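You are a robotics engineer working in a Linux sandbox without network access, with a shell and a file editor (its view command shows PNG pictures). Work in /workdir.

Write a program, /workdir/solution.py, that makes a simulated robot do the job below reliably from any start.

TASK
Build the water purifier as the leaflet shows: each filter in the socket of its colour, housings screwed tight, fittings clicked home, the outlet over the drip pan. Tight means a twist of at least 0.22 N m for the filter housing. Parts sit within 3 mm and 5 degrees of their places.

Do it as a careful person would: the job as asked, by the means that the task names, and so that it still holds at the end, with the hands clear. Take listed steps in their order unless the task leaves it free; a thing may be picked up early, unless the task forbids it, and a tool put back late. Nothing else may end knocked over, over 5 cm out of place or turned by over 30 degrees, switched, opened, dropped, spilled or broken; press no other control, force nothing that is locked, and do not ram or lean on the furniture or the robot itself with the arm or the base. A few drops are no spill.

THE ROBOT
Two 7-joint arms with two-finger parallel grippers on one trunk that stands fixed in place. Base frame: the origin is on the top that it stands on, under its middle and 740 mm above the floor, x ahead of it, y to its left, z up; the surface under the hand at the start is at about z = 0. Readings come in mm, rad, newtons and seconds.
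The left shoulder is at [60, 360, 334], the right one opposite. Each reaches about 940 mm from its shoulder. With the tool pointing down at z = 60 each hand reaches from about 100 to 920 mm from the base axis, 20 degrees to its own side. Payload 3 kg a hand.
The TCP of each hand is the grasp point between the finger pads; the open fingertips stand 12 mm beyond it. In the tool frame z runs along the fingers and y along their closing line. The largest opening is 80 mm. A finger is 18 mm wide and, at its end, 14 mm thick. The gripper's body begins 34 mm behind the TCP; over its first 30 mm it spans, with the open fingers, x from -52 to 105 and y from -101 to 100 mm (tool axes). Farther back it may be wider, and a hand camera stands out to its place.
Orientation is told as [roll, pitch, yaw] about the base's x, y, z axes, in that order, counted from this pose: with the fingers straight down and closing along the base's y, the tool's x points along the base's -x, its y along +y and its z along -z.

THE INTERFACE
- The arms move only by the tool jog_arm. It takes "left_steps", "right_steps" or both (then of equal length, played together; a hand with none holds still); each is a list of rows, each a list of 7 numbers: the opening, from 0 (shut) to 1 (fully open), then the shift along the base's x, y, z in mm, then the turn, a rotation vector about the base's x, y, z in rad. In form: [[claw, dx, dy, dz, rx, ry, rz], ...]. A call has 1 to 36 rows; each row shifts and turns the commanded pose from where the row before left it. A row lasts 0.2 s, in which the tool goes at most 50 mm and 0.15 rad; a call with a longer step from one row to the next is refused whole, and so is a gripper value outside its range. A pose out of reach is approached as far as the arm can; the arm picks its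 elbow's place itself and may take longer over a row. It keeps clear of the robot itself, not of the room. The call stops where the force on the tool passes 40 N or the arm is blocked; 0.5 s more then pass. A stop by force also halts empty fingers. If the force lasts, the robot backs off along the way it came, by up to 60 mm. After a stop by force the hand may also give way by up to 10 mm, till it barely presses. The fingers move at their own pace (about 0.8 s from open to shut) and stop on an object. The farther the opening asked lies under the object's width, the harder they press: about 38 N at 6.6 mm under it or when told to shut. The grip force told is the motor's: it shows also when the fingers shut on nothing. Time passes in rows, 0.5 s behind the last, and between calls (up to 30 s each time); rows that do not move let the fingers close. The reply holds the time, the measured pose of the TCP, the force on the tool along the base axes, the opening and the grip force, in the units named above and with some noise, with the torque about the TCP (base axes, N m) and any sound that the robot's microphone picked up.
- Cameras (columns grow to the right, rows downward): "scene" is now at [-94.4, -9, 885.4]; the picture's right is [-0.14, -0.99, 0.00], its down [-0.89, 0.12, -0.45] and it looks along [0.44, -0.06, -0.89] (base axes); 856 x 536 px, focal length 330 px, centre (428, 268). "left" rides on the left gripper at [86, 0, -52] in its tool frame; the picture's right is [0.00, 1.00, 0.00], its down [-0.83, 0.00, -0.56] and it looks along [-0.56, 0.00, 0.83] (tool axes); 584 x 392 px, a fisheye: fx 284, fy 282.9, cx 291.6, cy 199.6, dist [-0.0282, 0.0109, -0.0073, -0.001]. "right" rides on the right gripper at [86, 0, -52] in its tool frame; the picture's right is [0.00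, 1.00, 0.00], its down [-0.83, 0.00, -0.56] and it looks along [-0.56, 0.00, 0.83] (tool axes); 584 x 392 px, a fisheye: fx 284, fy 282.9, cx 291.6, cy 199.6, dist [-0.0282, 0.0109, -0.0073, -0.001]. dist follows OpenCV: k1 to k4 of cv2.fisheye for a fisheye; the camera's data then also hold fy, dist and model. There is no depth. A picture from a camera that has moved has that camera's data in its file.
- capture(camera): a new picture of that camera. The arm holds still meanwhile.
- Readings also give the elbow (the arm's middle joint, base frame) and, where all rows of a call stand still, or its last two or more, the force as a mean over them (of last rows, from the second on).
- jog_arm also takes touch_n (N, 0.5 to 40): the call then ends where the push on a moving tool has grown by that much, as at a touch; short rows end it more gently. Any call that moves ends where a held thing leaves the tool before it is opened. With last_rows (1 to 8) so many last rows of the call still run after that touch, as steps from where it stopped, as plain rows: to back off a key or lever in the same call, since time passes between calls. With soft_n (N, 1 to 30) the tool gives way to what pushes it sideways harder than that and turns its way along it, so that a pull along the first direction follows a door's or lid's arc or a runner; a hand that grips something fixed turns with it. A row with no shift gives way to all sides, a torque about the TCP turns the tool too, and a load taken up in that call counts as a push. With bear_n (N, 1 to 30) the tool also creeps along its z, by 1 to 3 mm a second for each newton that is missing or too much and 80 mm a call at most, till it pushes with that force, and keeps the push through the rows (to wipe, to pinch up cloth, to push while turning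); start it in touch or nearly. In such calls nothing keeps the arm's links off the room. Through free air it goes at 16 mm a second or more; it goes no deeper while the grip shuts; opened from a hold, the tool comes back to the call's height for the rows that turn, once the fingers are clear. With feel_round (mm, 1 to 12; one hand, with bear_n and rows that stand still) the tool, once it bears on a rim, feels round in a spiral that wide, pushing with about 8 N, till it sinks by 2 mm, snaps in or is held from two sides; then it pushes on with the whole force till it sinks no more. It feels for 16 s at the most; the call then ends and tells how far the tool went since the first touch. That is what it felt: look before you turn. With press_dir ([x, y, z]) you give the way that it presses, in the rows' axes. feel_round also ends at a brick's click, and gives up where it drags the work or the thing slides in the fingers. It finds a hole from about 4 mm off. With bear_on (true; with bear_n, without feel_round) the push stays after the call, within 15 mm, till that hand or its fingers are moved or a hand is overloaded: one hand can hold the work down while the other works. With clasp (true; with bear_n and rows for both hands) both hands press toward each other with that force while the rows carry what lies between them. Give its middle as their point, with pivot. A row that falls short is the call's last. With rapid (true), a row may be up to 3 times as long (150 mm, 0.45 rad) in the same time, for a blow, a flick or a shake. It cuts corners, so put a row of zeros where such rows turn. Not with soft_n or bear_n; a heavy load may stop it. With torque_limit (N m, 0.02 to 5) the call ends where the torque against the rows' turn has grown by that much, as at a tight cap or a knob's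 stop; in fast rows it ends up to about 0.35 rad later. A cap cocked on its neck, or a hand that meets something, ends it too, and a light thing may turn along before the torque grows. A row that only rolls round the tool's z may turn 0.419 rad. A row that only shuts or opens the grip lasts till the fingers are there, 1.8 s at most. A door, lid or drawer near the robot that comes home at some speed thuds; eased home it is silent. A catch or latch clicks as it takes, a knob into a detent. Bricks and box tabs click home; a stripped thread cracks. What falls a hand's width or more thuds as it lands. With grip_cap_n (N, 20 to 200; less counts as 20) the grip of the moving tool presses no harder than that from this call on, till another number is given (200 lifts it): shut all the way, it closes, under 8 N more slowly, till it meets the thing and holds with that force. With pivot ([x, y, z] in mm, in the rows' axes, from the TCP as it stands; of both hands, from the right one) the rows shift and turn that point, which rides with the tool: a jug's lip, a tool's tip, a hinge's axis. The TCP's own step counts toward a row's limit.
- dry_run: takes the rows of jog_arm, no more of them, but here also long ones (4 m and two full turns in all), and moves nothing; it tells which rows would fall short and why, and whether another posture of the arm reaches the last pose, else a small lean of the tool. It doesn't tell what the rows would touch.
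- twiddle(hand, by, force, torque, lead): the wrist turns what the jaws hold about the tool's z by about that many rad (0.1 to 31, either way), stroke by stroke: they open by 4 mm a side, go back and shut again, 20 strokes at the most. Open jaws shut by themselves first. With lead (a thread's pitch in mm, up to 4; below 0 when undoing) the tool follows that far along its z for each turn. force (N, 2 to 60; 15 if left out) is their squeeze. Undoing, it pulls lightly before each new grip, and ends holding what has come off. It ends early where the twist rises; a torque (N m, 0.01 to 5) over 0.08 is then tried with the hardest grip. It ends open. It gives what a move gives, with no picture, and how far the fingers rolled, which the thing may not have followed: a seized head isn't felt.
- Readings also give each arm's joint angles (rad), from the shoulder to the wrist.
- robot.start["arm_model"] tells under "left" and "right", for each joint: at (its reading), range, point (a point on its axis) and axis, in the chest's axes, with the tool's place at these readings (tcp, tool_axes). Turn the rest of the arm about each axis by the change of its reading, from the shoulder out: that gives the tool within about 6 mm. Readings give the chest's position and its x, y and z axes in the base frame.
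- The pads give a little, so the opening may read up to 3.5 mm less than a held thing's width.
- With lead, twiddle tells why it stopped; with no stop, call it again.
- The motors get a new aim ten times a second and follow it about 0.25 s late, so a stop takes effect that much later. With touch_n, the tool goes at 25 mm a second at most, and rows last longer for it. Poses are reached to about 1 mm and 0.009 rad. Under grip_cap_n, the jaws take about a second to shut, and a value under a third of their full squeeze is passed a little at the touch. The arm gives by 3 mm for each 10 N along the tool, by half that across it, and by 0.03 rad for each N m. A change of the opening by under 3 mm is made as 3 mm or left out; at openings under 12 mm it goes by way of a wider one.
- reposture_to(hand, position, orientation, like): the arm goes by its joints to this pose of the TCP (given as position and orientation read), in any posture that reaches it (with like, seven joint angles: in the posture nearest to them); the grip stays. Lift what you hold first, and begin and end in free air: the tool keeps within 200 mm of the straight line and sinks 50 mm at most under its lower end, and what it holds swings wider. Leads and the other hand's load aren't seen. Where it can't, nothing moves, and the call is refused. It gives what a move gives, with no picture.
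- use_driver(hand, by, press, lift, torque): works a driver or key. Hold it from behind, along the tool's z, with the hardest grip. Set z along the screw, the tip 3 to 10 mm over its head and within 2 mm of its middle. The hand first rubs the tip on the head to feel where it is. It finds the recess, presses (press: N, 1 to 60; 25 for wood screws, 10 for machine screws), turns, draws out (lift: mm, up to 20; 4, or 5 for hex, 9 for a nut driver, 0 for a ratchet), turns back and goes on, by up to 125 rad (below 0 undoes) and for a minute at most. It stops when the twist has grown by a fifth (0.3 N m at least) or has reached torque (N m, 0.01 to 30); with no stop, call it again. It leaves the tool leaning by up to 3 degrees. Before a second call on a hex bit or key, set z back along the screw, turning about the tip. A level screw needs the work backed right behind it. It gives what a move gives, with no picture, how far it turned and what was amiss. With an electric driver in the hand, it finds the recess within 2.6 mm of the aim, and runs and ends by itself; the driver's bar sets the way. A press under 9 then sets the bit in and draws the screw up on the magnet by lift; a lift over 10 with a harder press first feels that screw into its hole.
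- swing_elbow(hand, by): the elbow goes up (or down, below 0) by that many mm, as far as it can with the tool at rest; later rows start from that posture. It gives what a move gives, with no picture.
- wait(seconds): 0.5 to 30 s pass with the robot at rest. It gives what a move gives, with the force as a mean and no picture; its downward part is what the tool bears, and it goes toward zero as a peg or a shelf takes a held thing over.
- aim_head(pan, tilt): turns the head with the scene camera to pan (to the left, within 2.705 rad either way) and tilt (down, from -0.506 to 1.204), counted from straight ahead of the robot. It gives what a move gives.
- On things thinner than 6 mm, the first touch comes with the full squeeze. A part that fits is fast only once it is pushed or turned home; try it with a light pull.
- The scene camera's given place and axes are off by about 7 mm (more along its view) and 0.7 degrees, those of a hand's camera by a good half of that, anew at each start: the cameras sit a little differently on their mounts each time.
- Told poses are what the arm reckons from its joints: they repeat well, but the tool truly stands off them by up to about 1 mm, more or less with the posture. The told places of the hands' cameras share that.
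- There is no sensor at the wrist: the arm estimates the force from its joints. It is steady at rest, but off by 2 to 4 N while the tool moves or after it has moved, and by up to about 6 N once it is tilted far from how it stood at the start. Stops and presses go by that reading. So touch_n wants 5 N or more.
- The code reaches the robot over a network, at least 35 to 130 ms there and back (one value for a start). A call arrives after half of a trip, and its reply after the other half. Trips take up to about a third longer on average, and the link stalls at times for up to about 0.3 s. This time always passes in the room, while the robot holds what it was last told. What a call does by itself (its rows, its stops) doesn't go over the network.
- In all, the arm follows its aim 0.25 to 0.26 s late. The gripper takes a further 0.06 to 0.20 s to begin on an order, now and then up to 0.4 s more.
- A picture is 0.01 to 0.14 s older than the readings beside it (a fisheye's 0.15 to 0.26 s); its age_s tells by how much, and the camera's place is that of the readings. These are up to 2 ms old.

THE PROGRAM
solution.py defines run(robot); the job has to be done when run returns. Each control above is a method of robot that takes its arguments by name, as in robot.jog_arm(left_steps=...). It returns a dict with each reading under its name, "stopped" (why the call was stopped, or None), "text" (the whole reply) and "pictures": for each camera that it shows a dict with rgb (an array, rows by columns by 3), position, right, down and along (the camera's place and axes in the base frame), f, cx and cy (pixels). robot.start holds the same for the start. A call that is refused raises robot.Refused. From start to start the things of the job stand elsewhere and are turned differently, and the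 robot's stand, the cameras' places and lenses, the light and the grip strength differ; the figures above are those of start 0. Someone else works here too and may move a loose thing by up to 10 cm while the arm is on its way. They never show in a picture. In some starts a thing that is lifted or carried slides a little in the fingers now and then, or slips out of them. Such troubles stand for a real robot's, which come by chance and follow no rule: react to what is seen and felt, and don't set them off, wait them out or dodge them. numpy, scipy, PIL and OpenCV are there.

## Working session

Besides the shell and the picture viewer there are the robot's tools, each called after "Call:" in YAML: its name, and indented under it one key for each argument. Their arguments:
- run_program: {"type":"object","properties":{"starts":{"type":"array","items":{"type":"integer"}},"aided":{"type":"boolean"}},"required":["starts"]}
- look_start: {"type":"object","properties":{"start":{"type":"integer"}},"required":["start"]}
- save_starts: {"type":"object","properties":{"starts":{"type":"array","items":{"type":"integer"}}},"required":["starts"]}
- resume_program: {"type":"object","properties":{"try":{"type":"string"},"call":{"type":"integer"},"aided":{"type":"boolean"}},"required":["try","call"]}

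Start 0 reads:
time: 0.0
left_position: [661.7, 124.4, 327.0]
left_orientation: [0.0, 0.0, 0.0]
left_force: [0.0, 0.0, 0.0]
left_moment: [0.0, 0.0, 0.0]
left_finger_gap: 80.0
left_finger_force: 0.1
left_joint angles: [0.257, 0.305, 0.133, 1.677, -0.044, 1.162, 0.401]
left_elbow: [225.0, 305.9, 611.0]
right_position: [398.8, -359.9, 306.7]
right_orientation: [-0.004, 0.0, 0.001]
right_force: [0.0, 0.0, 0.0]
right_moment: [0.0, 0.0, 0.0]
right_finger_gap: 80.0
right_finger_force: 0.0
right_joint angles: [-0.01, -0.639, 0.012, 2.74, 0.005, 1.04, -0.005]
right_elbow: [-61.9, -358.0, 637.1]
chest position: [0.1, 0.1, 334.1]
chest axes: [[1.0, 0.0, 0.0], [0.0, 1.0, 0.0], [0.0, 0.0, 1.0]]
head pan, tilt: [-0.136, 1.108]
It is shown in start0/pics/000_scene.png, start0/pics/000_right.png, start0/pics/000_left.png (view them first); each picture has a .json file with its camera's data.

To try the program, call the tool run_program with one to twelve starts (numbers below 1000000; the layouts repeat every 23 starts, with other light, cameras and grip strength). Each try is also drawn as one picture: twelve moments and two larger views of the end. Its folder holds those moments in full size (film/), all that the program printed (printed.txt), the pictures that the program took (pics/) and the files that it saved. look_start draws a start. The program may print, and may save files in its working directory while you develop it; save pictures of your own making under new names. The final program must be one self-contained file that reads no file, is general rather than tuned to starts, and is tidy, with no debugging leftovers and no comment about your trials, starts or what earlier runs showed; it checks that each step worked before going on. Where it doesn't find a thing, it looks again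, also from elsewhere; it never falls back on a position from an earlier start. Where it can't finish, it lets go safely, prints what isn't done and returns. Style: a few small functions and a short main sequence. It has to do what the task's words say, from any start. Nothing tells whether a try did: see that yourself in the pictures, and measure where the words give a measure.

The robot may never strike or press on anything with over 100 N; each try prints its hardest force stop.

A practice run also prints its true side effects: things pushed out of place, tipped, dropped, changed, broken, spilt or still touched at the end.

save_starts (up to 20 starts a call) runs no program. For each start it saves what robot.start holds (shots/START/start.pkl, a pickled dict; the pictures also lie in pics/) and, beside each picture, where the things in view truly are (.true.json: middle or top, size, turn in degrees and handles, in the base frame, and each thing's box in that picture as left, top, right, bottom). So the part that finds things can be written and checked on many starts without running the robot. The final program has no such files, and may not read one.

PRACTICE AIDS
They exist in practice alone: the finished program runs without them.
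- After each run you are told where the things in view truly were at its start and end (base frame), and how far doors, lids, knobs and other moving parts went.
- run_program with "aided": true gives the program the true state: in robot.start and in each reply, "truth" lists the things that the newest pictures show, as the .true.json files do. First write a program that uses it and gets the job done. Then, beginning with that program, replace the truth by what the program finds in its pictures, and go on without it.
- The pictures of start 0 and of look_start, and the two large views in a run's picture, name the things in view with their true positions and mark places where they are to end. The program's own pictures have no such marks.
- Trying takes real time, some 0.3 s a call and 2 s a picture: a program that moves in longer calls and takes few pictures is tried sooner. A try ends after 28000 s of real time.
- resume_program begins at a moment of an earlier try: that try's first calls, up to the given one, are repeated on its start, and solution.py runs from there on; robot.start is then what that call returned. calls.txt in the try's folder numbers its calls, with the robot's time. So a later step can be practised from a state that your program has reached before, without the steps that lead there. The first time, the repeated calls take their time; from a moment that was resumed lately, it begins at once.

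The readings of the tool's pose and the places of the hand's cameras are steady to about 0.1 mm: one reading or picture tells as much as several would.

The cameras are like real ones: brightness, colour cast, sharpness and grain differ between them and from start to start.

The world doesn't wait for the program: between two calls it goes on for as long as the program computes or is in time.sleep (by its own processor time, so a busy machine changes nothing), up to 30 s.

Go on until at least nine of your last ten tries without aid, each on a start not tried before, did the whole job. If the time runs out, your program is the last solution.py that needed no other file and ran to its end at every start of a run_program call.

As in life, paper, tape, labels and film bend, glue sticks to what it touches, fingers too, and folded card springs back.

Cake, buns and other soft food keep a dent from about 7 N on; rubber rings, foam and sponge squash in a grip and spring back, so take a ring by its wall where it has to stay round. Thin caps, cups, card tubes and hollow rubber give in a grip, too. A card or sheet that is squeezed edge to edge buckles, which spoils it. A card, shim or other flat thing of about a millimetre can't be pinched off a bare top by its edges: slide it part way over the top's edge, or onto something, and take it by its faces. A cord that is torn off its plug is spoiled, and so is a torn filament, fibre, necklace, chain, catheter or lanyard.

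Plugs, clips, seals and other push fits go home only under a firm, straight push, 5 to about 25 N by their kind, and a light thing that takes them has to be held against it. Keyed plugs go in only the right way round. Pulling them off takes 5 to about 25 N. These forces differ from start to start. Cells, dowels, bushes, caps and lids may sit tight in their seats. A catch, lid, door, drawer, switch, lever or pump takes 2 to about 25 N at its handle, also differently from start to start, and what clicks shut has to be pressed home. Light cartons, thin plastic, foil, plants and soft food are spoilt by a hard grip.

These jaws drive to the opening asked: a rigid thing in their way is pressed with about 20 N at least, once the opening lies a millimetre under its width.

```bash
cd /workdir; ls -laR . | head -50; for f in start0/pics/*.json; do echo $f; cat $f; echo; done; nproc; free -g; python3 -c "import cv2, scipy, numpy; print(cv2.__version__, scipy.__version__, numpy.__version__)"
```

```text
.:
total 16
drwxr-xr-x  4 agent agent 4096 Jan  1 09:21 .
drwxr-xr-x 22 root  root  4096 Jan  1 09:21 ..
drwxr-xr-x  2 agent agent 4096 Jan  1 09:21 pics
drwxr-xr-x  3 agent agent 4096 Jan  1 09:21 start0

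./pics:
total 8
drwxr-xr-x 2 agent agent 4096 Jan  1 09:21 .
drwxr-xr-x 4 agent agent 4096 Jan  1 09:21 ..

./start0:
total 12
drwxr-xr-x 3 agent agent 4096 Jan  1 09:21 .
drwxr-xr-x 4 agent agent 4096 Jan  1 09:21 ..
drwxr-xr-x 2 agent agent 4096 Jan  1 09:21 pics

./start0/pics:
total 1272
drwxr-xr-x 2 agent agent   4096 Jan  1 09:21 .
drwxr-xr-x 3 agent agent   4096 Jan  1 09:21 ..
-rw-r--r-- 1 agent agent    267 Jan  1  1970 000_left.json
-rw-r--r-- 1 agent agent 327926 Jan  1  1970 000_left.png
-rw-r--r-- 1 agent agent    271 Jan  1  1970 000_right.json
-rw-r--r-- 1 agent agent 307071 Jan  1  1970 000_right.png
-rw-r--r-- 1 agent agent    195 Jan  1  1970 000_scene.json
-rw-r--r-- 1 agent agent 641709 Jan  1  1970 000_scene.png
start0/pics/000_left.json
{"position": [574.8, 123.8, 379.4], "right": [0.0003, 1.0, 0.0], "down": [0.8258, -0.0002, 0.5639], "along": [0.5639, -0.0002, -0.8258], "f": 284.0, "cx": 291.6, "cy": 199.6, "fy": 282.9, "dist": [-0.0282, 0.0109, -0.0073, -0.001], "model": "fisheye", "age_s": 0.256}
start0/pics/000_right.json
{"position": [312.0, -359.9, 358.2], "right": [-0.001, 1.0, -0.0026], "down": [0.8262, 0.0022, 0.5635], "along": [0.5635, -0.0016, -0.8262], "f": 284.0, "cx": 291.6, "cy": 199.6, "fy": 282.9, "dist": [-0.0282, 0.0109, -0.0073, -0.001], "model": "fisheye", "age_s": 0.197}
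start0/pics/000_scene.json
{"position": [-94.4, -9.0, 885.4], "right": [-0.1358, -0.9907, 0.0], "down": [-0.8866, 0.1215, -0.4464], "along": [0.4422, -0.0606, -0.8949], "f": 329.8, "cx": 428.0, "cy": 268.0, "age_s": 0.111}
2
               total        used        free      shared  buff/cache   available
Mem:               3           0           3           0           0           3
Swap:              0           0           0
4.12.0 1.16.1 2.3.5
```

View /workdir/start0/pics/000_scene.png

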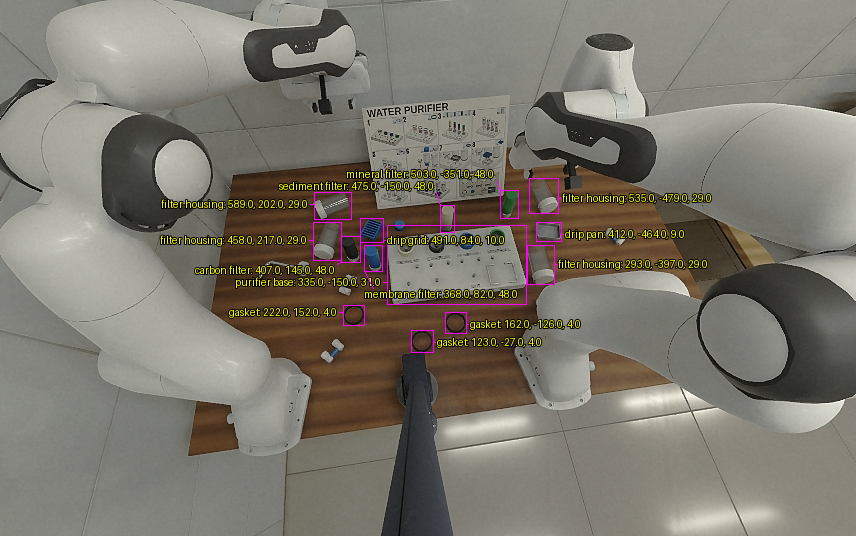

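View /workdir/start0/pics/000_left.png

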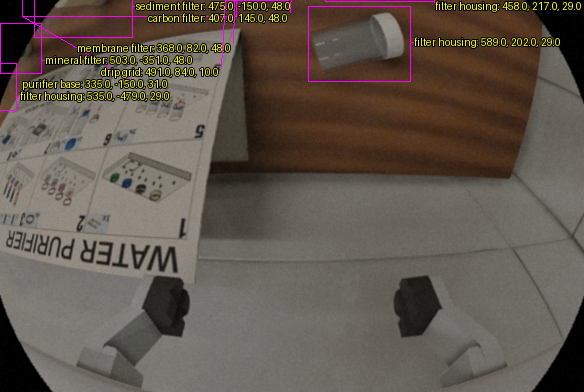

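View /workdir/start0/pics/000_right.png

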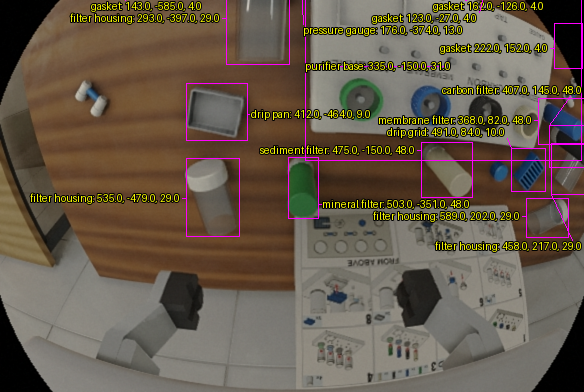

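Call:
save_starts:
  starts: [0,1,2,3,4,5,6,7,8,9,10,11,12,13,14,15,16,17,18,19]

```text
shots/0: start.pkl, pics/000_scene.true.json, pics/000_right.true.json, pics/000_left.true.json
shots/1: start.pkl, pics/000_scene.true.json, pics/000_right.true.json, pics/000_left.true.json
shots/2: start.pkl, pics/000_scene.true.json, pics/000_right.true.json, pics/000_left.true.json
shots/3: start.pkl, pics/000_scene.true.json, pics/000_right.true.json, pics/000_left.true.json
shots/4: start.pkl, pics/000_scene.true.json, pics/000_right.true.json, pics/000_left.true.json
shots/5: start.pkl, pics/000_scene.true.json, pics/000_right.true.json, pics/000_left.true.json
shots/6: start.pkl, pics/000_scene.true.json, pics/000_right.true.json, pics/000_left.true.json
shots/7: start.pkl, pics/000_scene.true.json, pics/000_right.true.json, pics/000_left.true.json
shots/8: start.pkl, pics/000_scene.true.json, pics/000_right.true.json, pics/000_left.true.json
shots/9: start.pkl, pics/000_scene.true.json, pics/000_right.true.json, pics/000_left.true.json
shots/10: start.pkl, pics/000_scene.true.json, pics/000_right.true.json, pics/000_left.true.json
shots/11: start.pkl, pics/000_scene.true.json, pics/000_right.true.json, pics/000_left.true.json
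shots/12: start.pkl, pics/000_scene.true.json, pics/000_right.true.json, pics/000_left.true.json
shots/13: start.pkl, pics/000_scene.true.json, pics/000_right.true.json, pics/000_left.true.json
shots/14: start.pkl, pics/000_scene.true.json, pics/000_right.true.json, pics/000_left.true.json
shots/15: start.pkl, pics/000_scene.true.json, pics/000_right.true.json, pics/000_left.true.json
shots/16: start.pkl, pics/000_scene.true.json, pics/000_right.true.json, pics/000_left.true.json
shots/17: start.pkl, pics/000_scene.true.json, pics/000_right.true.json, pics/000_left.true.json
shots/18: start.pkl, pics/000_scene.true.json, pics/000_right.true.json, pics/000_left.true.json
shots/19: start.pkl, pics/000_scene.true.json, pics/000_right.true.json, pics/000_left.true.json
```

Call:
look_start:
  start: 1

```text
time: 0.0
left_position: [469.5, 343.6, 306.5]
left_orientation: [0.0, 0.0, 0.0]
left_force: [0.0, 0.0, 0.0]
left_moment: [0.0, 0.0, 0.0]
left_finger_gap: 80.0
left_finger_force: 0.0
left_joint angles: [0.012, -0.389, 0.026, 2.548, 0.012, 0.983, 0.03]
left_elbow: [16.1, 358.2, 658.0]
right_position: [557.4, -17.7, 293.3]
right_orientation: [0.0, 0.0, 0.0]
right_force: [0.0, 0.0, 0.0]
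right_moment: [0.0, 0.0, 0.0]
right_finger_gap: 80.0
right_finger_force: 0.1
right_joint angles: [0.529, 0.202, 0.079, 1.909, -0.019, 1.03, 0.616]
right_elbow: [181.0, -282.0, 626.8]
chest position: [0.0, 0.0, 334.0]
chest axes: [[1.0, 0.0, 0.0], [0.0, 1.0, 0.0], [0.0, 0.0, 1.0]]
head pan, tilt: [0.098, 1.079]
pictures: runs/002_start1/pics/000_scene.png, runs/002_start1/pics/000_right.png, runs/002_start1/pics/000_left.png
```

```bash
cd /workdir; cat shots/0/pics/000_scene.true.json; echo; python3 -c "
import pickle
s=pickle.load(open('shots/0/start.pkl','rb'))
for k,v in s.items():
    if k=='pictures':
        for c,p in v.items(): print(c,{a:(b if a!='rgb' else b.shape) for a,b in p.items()})
    else: print(k,repr(v))
"; ls -R shots/0 runs
```

```text
{"time_s": 0.0, "things": [{"name": "purifier base", "centre": [335.0, -150.0, 31.0], "size": [380.0, 200.0, 62.0], "yaw": -90.0, "tilt": 0, "foot_top_z": [0.0, 62.0], "box": [387, 225, 526, 304]}, {"name": "gasket", "centre": [222.0, 152.0, 4.0], "size": [57.0, 57.0, 8.0], "yaw": 126.0, "tilt": 0, "foot_top_z": [0.0, 8.0], "box": [343, 305, 364, 325]}, {"name": "sediment filter", "centre": [475.0, -150.0, 48.0], "size": [36.0, 36.0, 96.0], "yaw": -61.0, "tilt": 0, "foot_top_z": [0.0, 96.0], "box": [440, 205, 454, 232]}, {"name": "gasket", "centre": [162.0, -126.0, 4.0], "size": [57.0, 57.0, 8.0], "yaw": -73.0, "tilt": 0, "foot_top_z": [0.0, 8.0], "box": [445, 312, 466, 333]}, {"name": "carbon filter", "centre": [407.0, 145.0, 48.0], "size": [36.0, 36.0, 96.0], "yaw": -2.0, "tilt": 0, "foot_top_z": [0.0, 96.0], "box": [341, 236, 360, 262]}, {"name": "gasket", "centre": [123.0, -27.0, 4.0], "size": [57.0, 57.0, 8.0], "yaw": 76.0, "tilt": 0, "foot_top_z": [0.0, 8.0], "box": [411, 330, 433, 352]}, {"name": "membrane filter",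 "centre": [368.0, 82.0, 48.0], "size": [36.0, 36.0, 96.0], "yaw": -120.0, "tilt": 0, "foot_top_z": [0.0, 96.0], "box": [364, 245, 382, 271]}, {"name": "gasket", "centre": [143.0, -585.0, 4.0], "size": [57.0, 57.0, 8.0], "yaw": 117.0, "tilt": 0, "foot_top_z": [0.0, 8.0]}, {"name": "mineral filter", "centre": [503.0, -351.0, 48.0], "size": [36.0, 36.0, 96.0], "yaw": 84.0, "tilt": 0, "foot_top_z": [0.0, 96.0], "box": [500, 190, 518, 218]}, {"name": "drip pan", "centre": [412.0, -464.0, 9.0], "size": [71.0, 55.0, 18.0], "yaw": 74.0, "tilt": 0, "foot_top_z": [0.0, 18.0], "box": [536, 222, 561, 241]}, {"name": "drip grid", "centre": [491.0, 84.0, 10.0], "size": [62.0, 46.0, 20.0], "yaw": -29.0, "tilt": 0, "foot_top_z": [0.0, 20.0], "box": [360, 218, 383, 242]}, {"name": "filter housing", "centre": [458.0, 217.0, 29.0], "size": [58.0, 58.0, 101.0], "yaw": -17.0, "tilt": 89, "foot_top_z": [-1.0, 58.0], "box": [313, 222, 341, 260]}, {"name": "filter housing", "centre": [535.0, -479.0, 29.0], "size": [58.0, 58.0, 101.0], "yaw": 6.0, "tilt": 89, "foot_top_z": [-1.0, 58.0], "box": [529, 178, 558, 213]}, {"name": "filter housing", "centre": [589.0, 202.0, 29.0], "size": [58.0, 58.0, 101.0], "yaw": -70.0, "tilt": 89, "foot_top_z": [-1.0, 58.0], "box": [314, 192, 351, 219]}, {"name": "filter housing", "centre": [293.0, -397.0, 29.0], "size": [58.0, 58.0, 101.0], "yaw": -3.0, "tilt": 89, "foot_top_z": [-1.0, 58.0], "box": [527, 245, 554, 284]}, {"name": "pressure gauge", "centre": [176.0, -374.0, 13.0], "size": [40.0, 40.0, 26.0], "yaw": -160.0, "tilt": 0, "foot_top_z": [0.0, 26.0]}]}
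stopped None
text 'time: 0.0\nleft_position: [661.7, 124.4, 327.0]\nleft_orientation: [0.0, 0.0, 0.0]\nleft_force: [0.0, 0.0, 0.0]\nleft_moment: [0.0, 0.0, 0.0]\nleft_finger_gap: 80.0\nleft_finger_force: 0.1\nleft_joint angles: [0.257, 0.305, 0.133, 1.677, -0.044, 1.162, 0.401]\nleft_elbow: [225.0, 305.9, 611.0]\nright_position: [398.8, -359.9, 306.7]\nright_orientation: [-0.004, 0.0, 0.001]\nright_force: [0.0, 0.0, 0.0]\nright_moment: [0.0, 0.0, 0.0]\nright_finger_gap: 80.0\nright_finger_force: 0.0\nright_joint angles: [-0.01, -0.639, 0.012, 2.74, 0.005, 1.04, -0.005]\nright_elbow: [-61.9, -358.0, 637.1]\nchest position: [0.1, 0.1, 334.1]\nchest axes: [[1.0, 0.0, 0.0], [0.0, 1.0, 0.0], [0.0, 0.0, 1.0]]\nhead pan, tilt: [-0.136, 1.108]'
time 0.0
left_position [661.7, 124.4, 327.0]
left_orientation [0.0, 0.0, 0.0]
left_force [0.0, 0.0, 0.0]
left_moment [0.0, 0.0, 0.0]
left_finger_gap 80.0
left_finger_force 0.1
left_joint angles [0.257, 0.305, 0.133, 1.677, -0.044, 1.162, 0.401]
left_elbow [225.0, 305.9, 611.0]
right_position [398.8, -359.9, 306.7]
right_orientation [-0.004, 0.0, 0.001]
right_force [0.0, 0.0, 0.0]
right_moment [0.0, 0.0, 0.0]
right_finger_gap 80.0
right_finger_force 0.0
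right_joint angles [-0.01, -0.639, 0.012, 2.74, 0.005, 1.04, -0.005]
right_elbow [-61.9, -358.0, 637.1]
chest position [0.1, 0.1, 334.1]
chest axes [[1.0, 0.0, 0.0], [0.0, 1.0, 0.0], [0.0, 0.0, 1.0]]
head pan, tilt [-0.136, 1.108]
scene {'position': array([-94.4,  -9. , 885.4]), 'right': array([-0.1358, -0.9907,  0.    ]), 'down': array([-0.8866,  0.1215, -0.4464]), 'along': array([ 0.4422, -0.0606, -0.8949]), 'f': 329.8, 'cx': 428.0, 'cy': 268.0, 'age_s': 0.111, 'rgb': (536, 856, 3)}
right {'position': array([ 312. , -359.9,  358.2]), 'right': array([-0.001 ,  1.    , -0.0026]), 'down': array([0.8262, 0.0022, 0.5635]), 'along': array([ 0.5635, -0.0016, -0.8262]), 'f': 284.0, 'cx': 291.6, 'cy': 199.6, 'fy': 282.9, 'dist': array([-0.0282,  0.0109, -0.0073, -0.001 ]), 'model': 'fisheye', 'age_s': 0.197, 'rgb': (392, 584, 3)}
left {'position': array([574.8, 123.8, 379.4]), 'right': array([3.e-04, 1.e+00, 0.e+00]), 'down': array([ 8.258e-01, -2.000e-04,  5.639e-01]), 'along': array([ 5.639e-01, -2.000e-04, -8.258e-01]), 'f': 284.0, 'cx': 291.6, 'cy': 199.6, 'fy': 282.9, 'dist': array([-0.0282,  0.0109, -0.0073, -0.001 ]), 'model': 'fisheye', 'age_s': 0.256, 'rgb': (392, 584, 3)}
arm_model {'left': {'at': [0.25621, 0.30561, 0.13317, 1.67656, -0.04363, 1.16239, 0.40073], 'range': [[-2.86234, 2.86234], [-1.72788, 1.72788], [-2.86234, 2.86234], [0.10472, 3.03687], [-2.86234, 2.86234], [-0.57596, 3.12414], [-3.64774, 2.07694]], 'point': [[60.0, 360.0, 0.0], [60.0, 360.0, 0.0], [152.0, 335.9, 301.4], [224.6, 305.6, 276.8], [580.7, 158.7, 199.9], [580.7, 158.7, 199.9], [661.7, 124.4, 92.9]], 'axis': [[0.0, 0.0, -1.0], [0.2534, 0.9674, 0.0], [-0.291, 0.0762, -0.9537], [0.3736, 0.9267, -0.0399], [-0.8451, 0.3578, 0.3972], [0.39, 0.9208, 0.0001], [0.0, -0.0002, 1.0]], 'slides': [False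, False, False, False, False, False, False], 'tcp': [661.7, 124.4, -7.1], 'tool_axes': [[-1.0, -0.0001, 0.0], [-0.0001, 1.0, 0.0002], [0.0, 0.0002, -1.0]]}, 'right': {'at': [-0.01065, -0.63844, 0.01187, 2.74017, 0.00506, 1.04022, -0.00489], 'range': [[-2.86234, 2.86234], [-1.72788, 1.72788], [-2.86234, 2.86234], [0.10472, 3.03687], [-2.86234, 2.86234], [-0.57596, 3.12414], [-3.64774, 2.07694]], 'point': [[60.0, -360.0, 0.0], [60.0, -360.0, 0.0], [-128.3, -358.0, 253.8], [-62.0, -357.7, 303.0], [310.9, -359.0, 179.7], [310.9, -359.0, 179.7], [398.8, -359.6, 72.6]], 'axis': [[0.0, 0.0, 1.0], [0.0107, 0.9999, 0.0], [-0.5959, 0.0064, 0.8031], [0.0011, 1.0, -0.0071], [0.8623, -0.0046, -0.5063], [0.0037, 1.0, -0.0027], [-0.0004, -0.0027, -1.0]], 'slides': [False, False, False, False, False, False, False], 'tcp': [398.8, -359.9, -27.4], 'tool_axes': [[-1.0, -0.0012, 0.0004], [-0.0012, 1.0, -0.0027], [-0.0004, -0.0027, -1.0]]}}
runs:
002_start1

runs/002_start1:
pics

runs/002_start1/pics:
000_left.json
000_left.png
000_right.json
000_right.png
000_scene.json
000_scene.png

shots/0:
pics
start.pkl

shots/0/pics:
000_left.json
000_left.png
000_left.true.json
000_right.json
000_right.png
000_right.true.json
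000_scene.json
000_scene.png
000_scene.true.json
```

View /workdir/runs/002_start1/pics/000_scene.png

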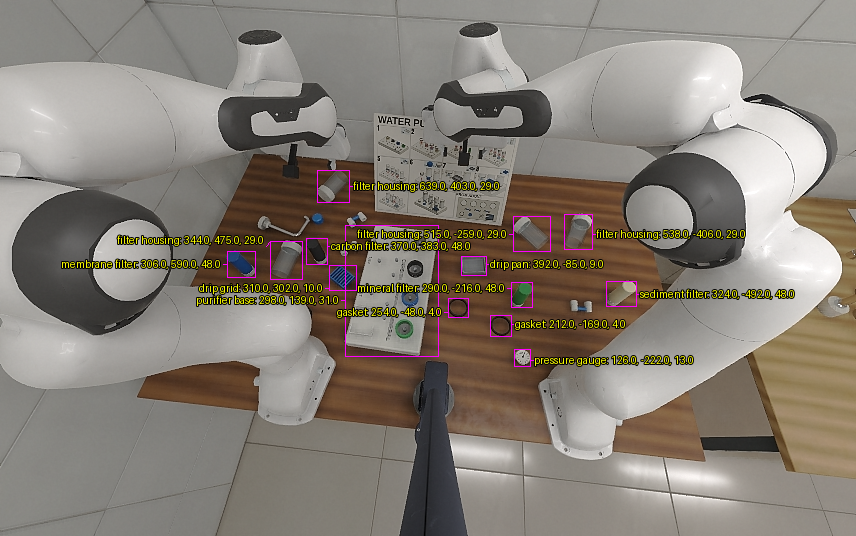

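Call:
save_starts:
  starts: [20,21,22,23,24,25]

```text
shots/20: start.pkl, pics/000_scene.true.json, pics/000_right.true.json, pics/000_left.true.json
shots/21: start.pkl, pics/000_scene.true.json, pics/000_right.true.json, pics/000_left.true.json
shots/22: start.pkl, pics/000_scene.true.json, pics/000_right.true.json, pics/000_left.true.json
shots/23: start.pkl, pics/000_scene.true.json, pics/000_right.true.json, pics/000_left.true.json
shots/24: start.pkl, pics/000_scene.true.json, pics/000_right.true.json, pics/000_left.true.json
shots/25: start.pkl, pics/000_scene.true.json, pics/000_right.true.json, pics/000_left.true.json
```

```bash
cd /workdir; cat > lst.py <<'E'
import json,glob,sys
for s in range(26):
    th={}
    for c in ['scene','left','right']:
        for t in json.load(open(f'shots/{s}/pics/000_{c}.true.json'))['things']:
            th[(t['name'],tuple(t['centre']))]=t
    print('==',s,len(th))
    for k in sorted(th):
        t=th[k]
        if s in(0,1,23) or t['name'] in('purifier base',) or t['name'] not in ('gasket','filter housing','sediment filter','carbon filter','membrane filter','mineral filter','drip pan','drip grid','pressure gauge') : print('  ',t['name'],t['centre'],t['size'],t['yaw'],t['tilt'],[x for x in t if x not in('name','centre','size','yaw','tilt','foot_top_z','box')])
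E
python3 lst.py
mkdir -p v; python3 -c "
from PIL import Image
im=Image.open('shots/0/pics/000_scene.png').crop((230,80,660,380)).resize((1720,1200),Image.LANCZOS); im.save('v/a.png')"
```

```text
== 0 16
   carbon filter [407.0, 145.0, 48.0] [36.0, 36.0, 96.0] -2.0 0 []
   drip grid [491.0, 84.0, 10.0] [62.0, 46.0, 20.0] -29.0 0 []
   drip pan [412.0, -464.0, 9.0] [71.0, 55.0, 18.0] 74.0 0 []
   filter housing [293.0, -397.0, 29.0] [58.0, 58.0, 101.0] -3.0 89 []
   filter housing [458.0, 217.0, 29.0] [58.0, 58.0, 101.0] -17.0 89 []
   filter housing [535.0, -479.0, 29.0] [58.0, 58.0, 101.0] 6.0 89 []
   filter housing [589.0, 202.0, 29.0] [58.0, 58.0, 101.0] -70.0 89 []
   gasket [123.0, -27.0, 4.0] [57.0, 57.0, 8.0] 76.0 0 []
   gasket [143.0, -585.0, 4.0] [57.0, 57.0, 8.0] 117.0 0 []
   gasket [162.0, -126.0, 4.0] [57.0, 57.0, 8.0] -73.0 0 []
   gasket [222.0, 152.0, 4.0] [57.0, 57.0, 8.0] 126.0 0 []
   membrane filter [368.0, 82.0, 48.0] [36.0, 36.0, 96.0] -120.0 0 []
   mineral filter [503.0, -351.0, 48.0] [36.0, 36.0, 96.0] 84.0 0 []
   pressure gauge [176.0, -374.0, 13.0] [40.0, 40.0, 26.0] -160.0 0 []
   purifier base [335.0, -150.0, 31.0] [380.0, 200.0, 62.0] -90.0 0 []
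   sediment filter [475.0, -150.0, 48.0] [36.0, 36.0, 96.0] -61.0 0 []
== 1 16
   carbon filter [370.0, 383.0, 48.0] [36.0, 36.0, 96.0] -132.0 0 []
   drip grid [310.0, 302.0, 10.0] [62.0, 46.0, 20.0] 57.0 0 []
   drip pan [392.0, -85.0, 9.0] [71.0, 55.0, 18.0] -83.0 0 []
   filter housing [344.0, 475.0, 29.0] [58.0, 58.0, 101.0] 174.0 89 []
   filter housing [515.0, -259.0, 29.0] [58.0, 58.0, 101.0] -136.0 89 []
   filter housing [538.0, -406.0, 29.0] [58.0, 58.0, 101.0] 157.0 89 []
   filter housing [639.0, 403.0, 29.0] [58.0, 58.0, 101.0] -25.0 89 []
   gasket [186.0, 392.0, 4.0] [57.0, 57.0, 8.0] 180.0 0 []
   gasket [200.0, 513.0, 4.0] [57.0, 57.0, 8.0] -73.0 0 []
   gasket [212.0, -169.0, 4.0] [57.0, 57.0, 8.0] 30.0 0 []
   gasket [254.0, -48.0, 4.0] [57.0, 57.0, 8.0] 28.0 0 []
   membrane filter [306.0, 590.0, 48.0] [36.0, 36.0, 96.0] 104.0 0 []
   mineral filter [290.0, -216.0, 48.0] [36.0, 36.0, 96.0] 4.0 0 []
   pressure gauge [126.0, -222.0, 13.0] [40.0, 40.0, 26.0] 114.0 0 []
   purifier base [298.0, 139.0, 31.0] [380.0, 200.0, 62.0] 178.0 0 []
   sediment filter [324.0, -492.0, 48.0] [36.0, 36.0, 96.0] -108.0 0 []
== 2 16
   purifier base [323.0, -71.0, 31.0] [380.0, 200.0, 62.0] -91.0 0 []
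== 3 16
   flow knob [192.0, -257.0, 10.0] [32.0, 32.0, 20.0] 131.0 0 []
   purifier base [335.0, -150.0, 31.0] [380.0, 200.0, 62.0] -90.0 0 []
== 4 16
   purifier base [330.0, 246.0, 31.0] [380.0, 200.0, 62.0] -89.0 0 []
== 5 16
   purifier base [335.0, 250.0, 31.0] [380.0, 200.0, 62.0] -90.0 0 []
== 6 16
   flow knob [496.0, 214.0, 10.0] [32.0, 32.0, 20.0] 92.0 0 []
   purifier base [345.0, -21.0, 31.0] [380.0, 200.0, 62.0] -90.0 0 []
== 7 16
   purifier base [335.0, 250.0, 31.0] [380.0, 200.0, 62.0] -90.0 0 []
== 8 16
   flow knob [494.0, -24.0, 10.0] [32.0, 32.0, 20.0] 82.0 0 []
   purifier base [335.0, -46.0, 31.0] [380.0, 200.0, 62.0] -92.0 0 []
== 9 16
   flow knob [563.0, 470.0, 10.0] [32.0, 32.0, 20.0] -13.0 0 []
   purifier base [367.0, 37.0, 31.0] [380.0, 200.0, 62.0] -91.0 0 []
== 10 16
   purifier base [341.0, 58.0, 31.0] [380.0, 200.0, 62.0] -89.0 0 []
== 11 16
   purifier base [335.0, 150.0, 31.0] [380.0, 200.0, 62.0] -90.0 0 []
== 12 16
   purifier base [344.0, 238.0, 31.0] [380.0, 200.0, 62.0] -88.0 0 []
== 13 16
   purifier base [335.0, 250.0, 31.0] [380.0, 200.0, 62.0] -90.0 0 []
== 14 16
   purifier base [331.0, 58.0, 31.0] [380.0, 200.0, 62.0] -89.0 0 []
== 15 16
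   purifier base [325.0, 243.0, 31.0] [380.0, 200.0, 62.0] -87.0 0 []
== 16 16
   flow knob [483.0, -264.0, 10.0] [32.0, 32.0, 20.0] -71.0 0 []
   purifier base [335.0, -50.0, 31.0] [380.0, 200.0, 62.0] -90.0 0 []
== 17 16
   purifier base [235.0, 7.0, 31.0] [380.0, 200.0, 62.0] -82.0 0 []
== 18 16
   purifier base [335.0, 50.0, 31.0] [380.0, 200.0, 62.0] -90.0 0 []
== 19 16
   purifier base [335.0, 150.0, 31.0] [380.0, 200.0, 62.0] -90.0 0 []
== 20 16
   flow knob [492.0, 164.0, 10.0] [32.0, 32.0, 20.0] -9.0 0 []
   purifier base [345.0, 17.0, 31.0] [380.0, 200.0, 62.0] -90.0 0 []
== 21 16
   flow knob [598.0, 589.0, 10.0] [32.0, 32.0, 20.0] -89.0 0 []
   purifier base [335.0, 250.0, 31.0] [380.0, 200.0, 62.0] -90.0 0 []
== 22 16
   purifier base [336.0, 258.0, 31.0] [380.0, 200.0, 62.0] -91.0 0 []
== 23 16
   carbon filter [407.0, 145.0, 48.0] [36.0, 36.0, 96.0] -2.0 0 []
   drip grid [491.0, 84.0, 10.0] [62.0, 46.0, 20.0] -29.0 0 []
   drip pan [412.0, -464.0, 9.0] [71.0, 55.0, 18.0] 74.0 0 []
   filter housing [294.0, -397.0, 29.0] [58.0, 58.0, 101.0] -3.0 89 []
   filter housing [458.0, 217.0, 29.0] [58.0, 58.0, 101.0] -17.0 89 []
   filter housing [535.0, -478.0, 29.0] [58.0, 58.0, 101.0] 6.0 89 []
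   filter housing [589.0, 202.0, 29.0] [58.0, 58.0, 101.0] -70.0 89 []
   gasket [123.0, -27.0, 4.0] [57.0, 57.0, 8.0] 76.0 0 []
   gasket [144.0, -585.0, 4.0] [57.0, 57.0, 8.0] 117.0 0 []
   gasket [162.0, -126.0, 4.0] [57.0, 57.0, 8.0] -73.0 0 []
   gasket [222.0, 152.0, 4.0] [57.0, 57.0, 8.0] 126.0 0 []
   membrane filter [368.0, 82.0, 48.0] [36.0, 36.0, 96.0] -120.0 0 []
   mineral filter [503.0, -351.0, 48.0] [36.0, 36.0, 96.0] 84.0 0 []
   pressure gauge [176.0, -374.0, 13.0] [40.0, 40.0, 26.0] -160.0 0 []
   purifier base [335.0, -150.0, 31.0] [380.0, 200.0, 62.0] -90.0 0 []
   sediment filter [475.0, -150.0, 48.0] [36.0, 36.0, 96.0] -60.0 0 []
== 24 16
   purifier base [298.0, 139.0, 31.0] [380.0, 200.0, 62.0] 178.0 0 []
== 25 16
   purifier base [323.0, -71.0, 31.0] [380.0, 200.0, 62.0] -91.0 0 []
```

View /workdir/v/a.png

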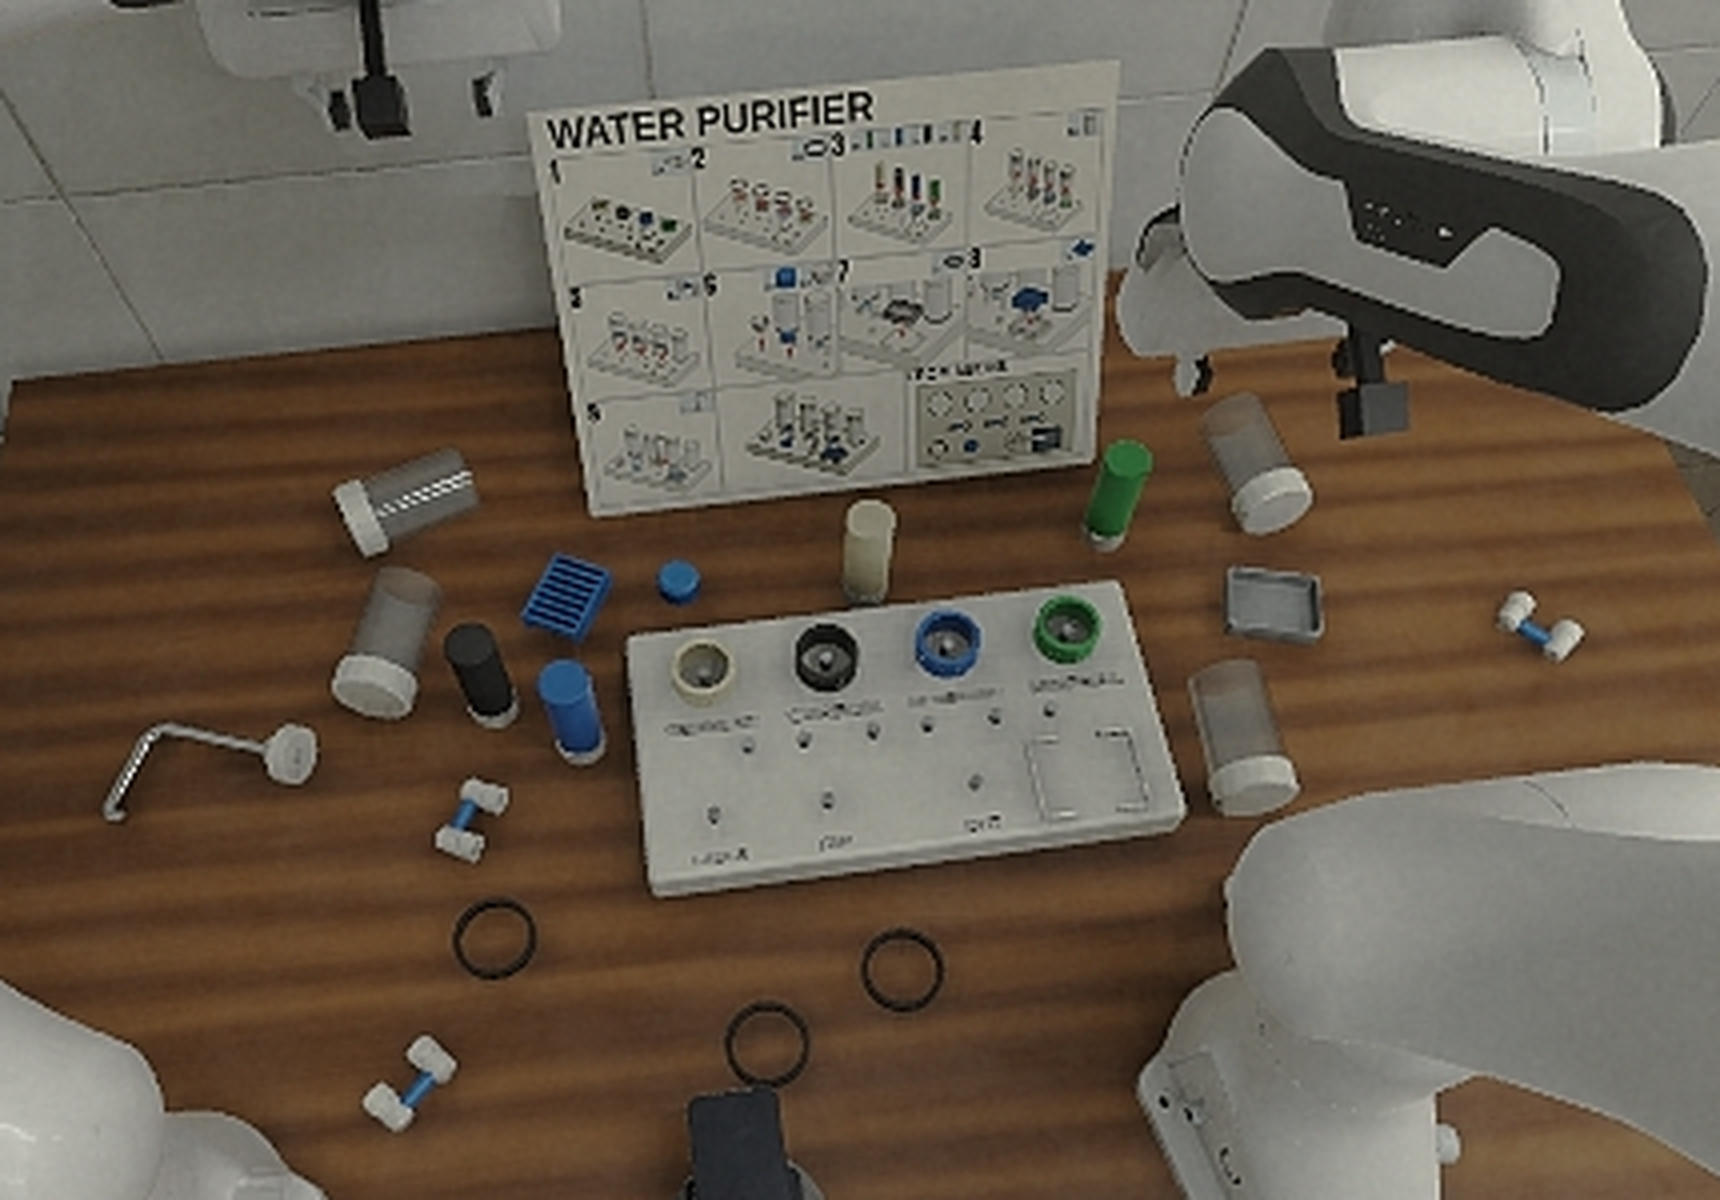

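```bash
cd /workdir; python3 -c "
from PIL import Image, ImageDraw
for k in range(4):
    W=Image.new('RGB',(1712,1140))
    for i in range(6):
        s=k*6+i
        im=Image.open(f'shots/{s}/pics/000_scene.png').crop((0,100,856,480))
        ImageDraw.Draw(im).text((5,5),str(s),fill='red',font_size=24)
        W.paste(im,((i%2)*856,(i//2)*380))
    W.save(f'v/m{k}.png')
"
```

```text
(no output)
```

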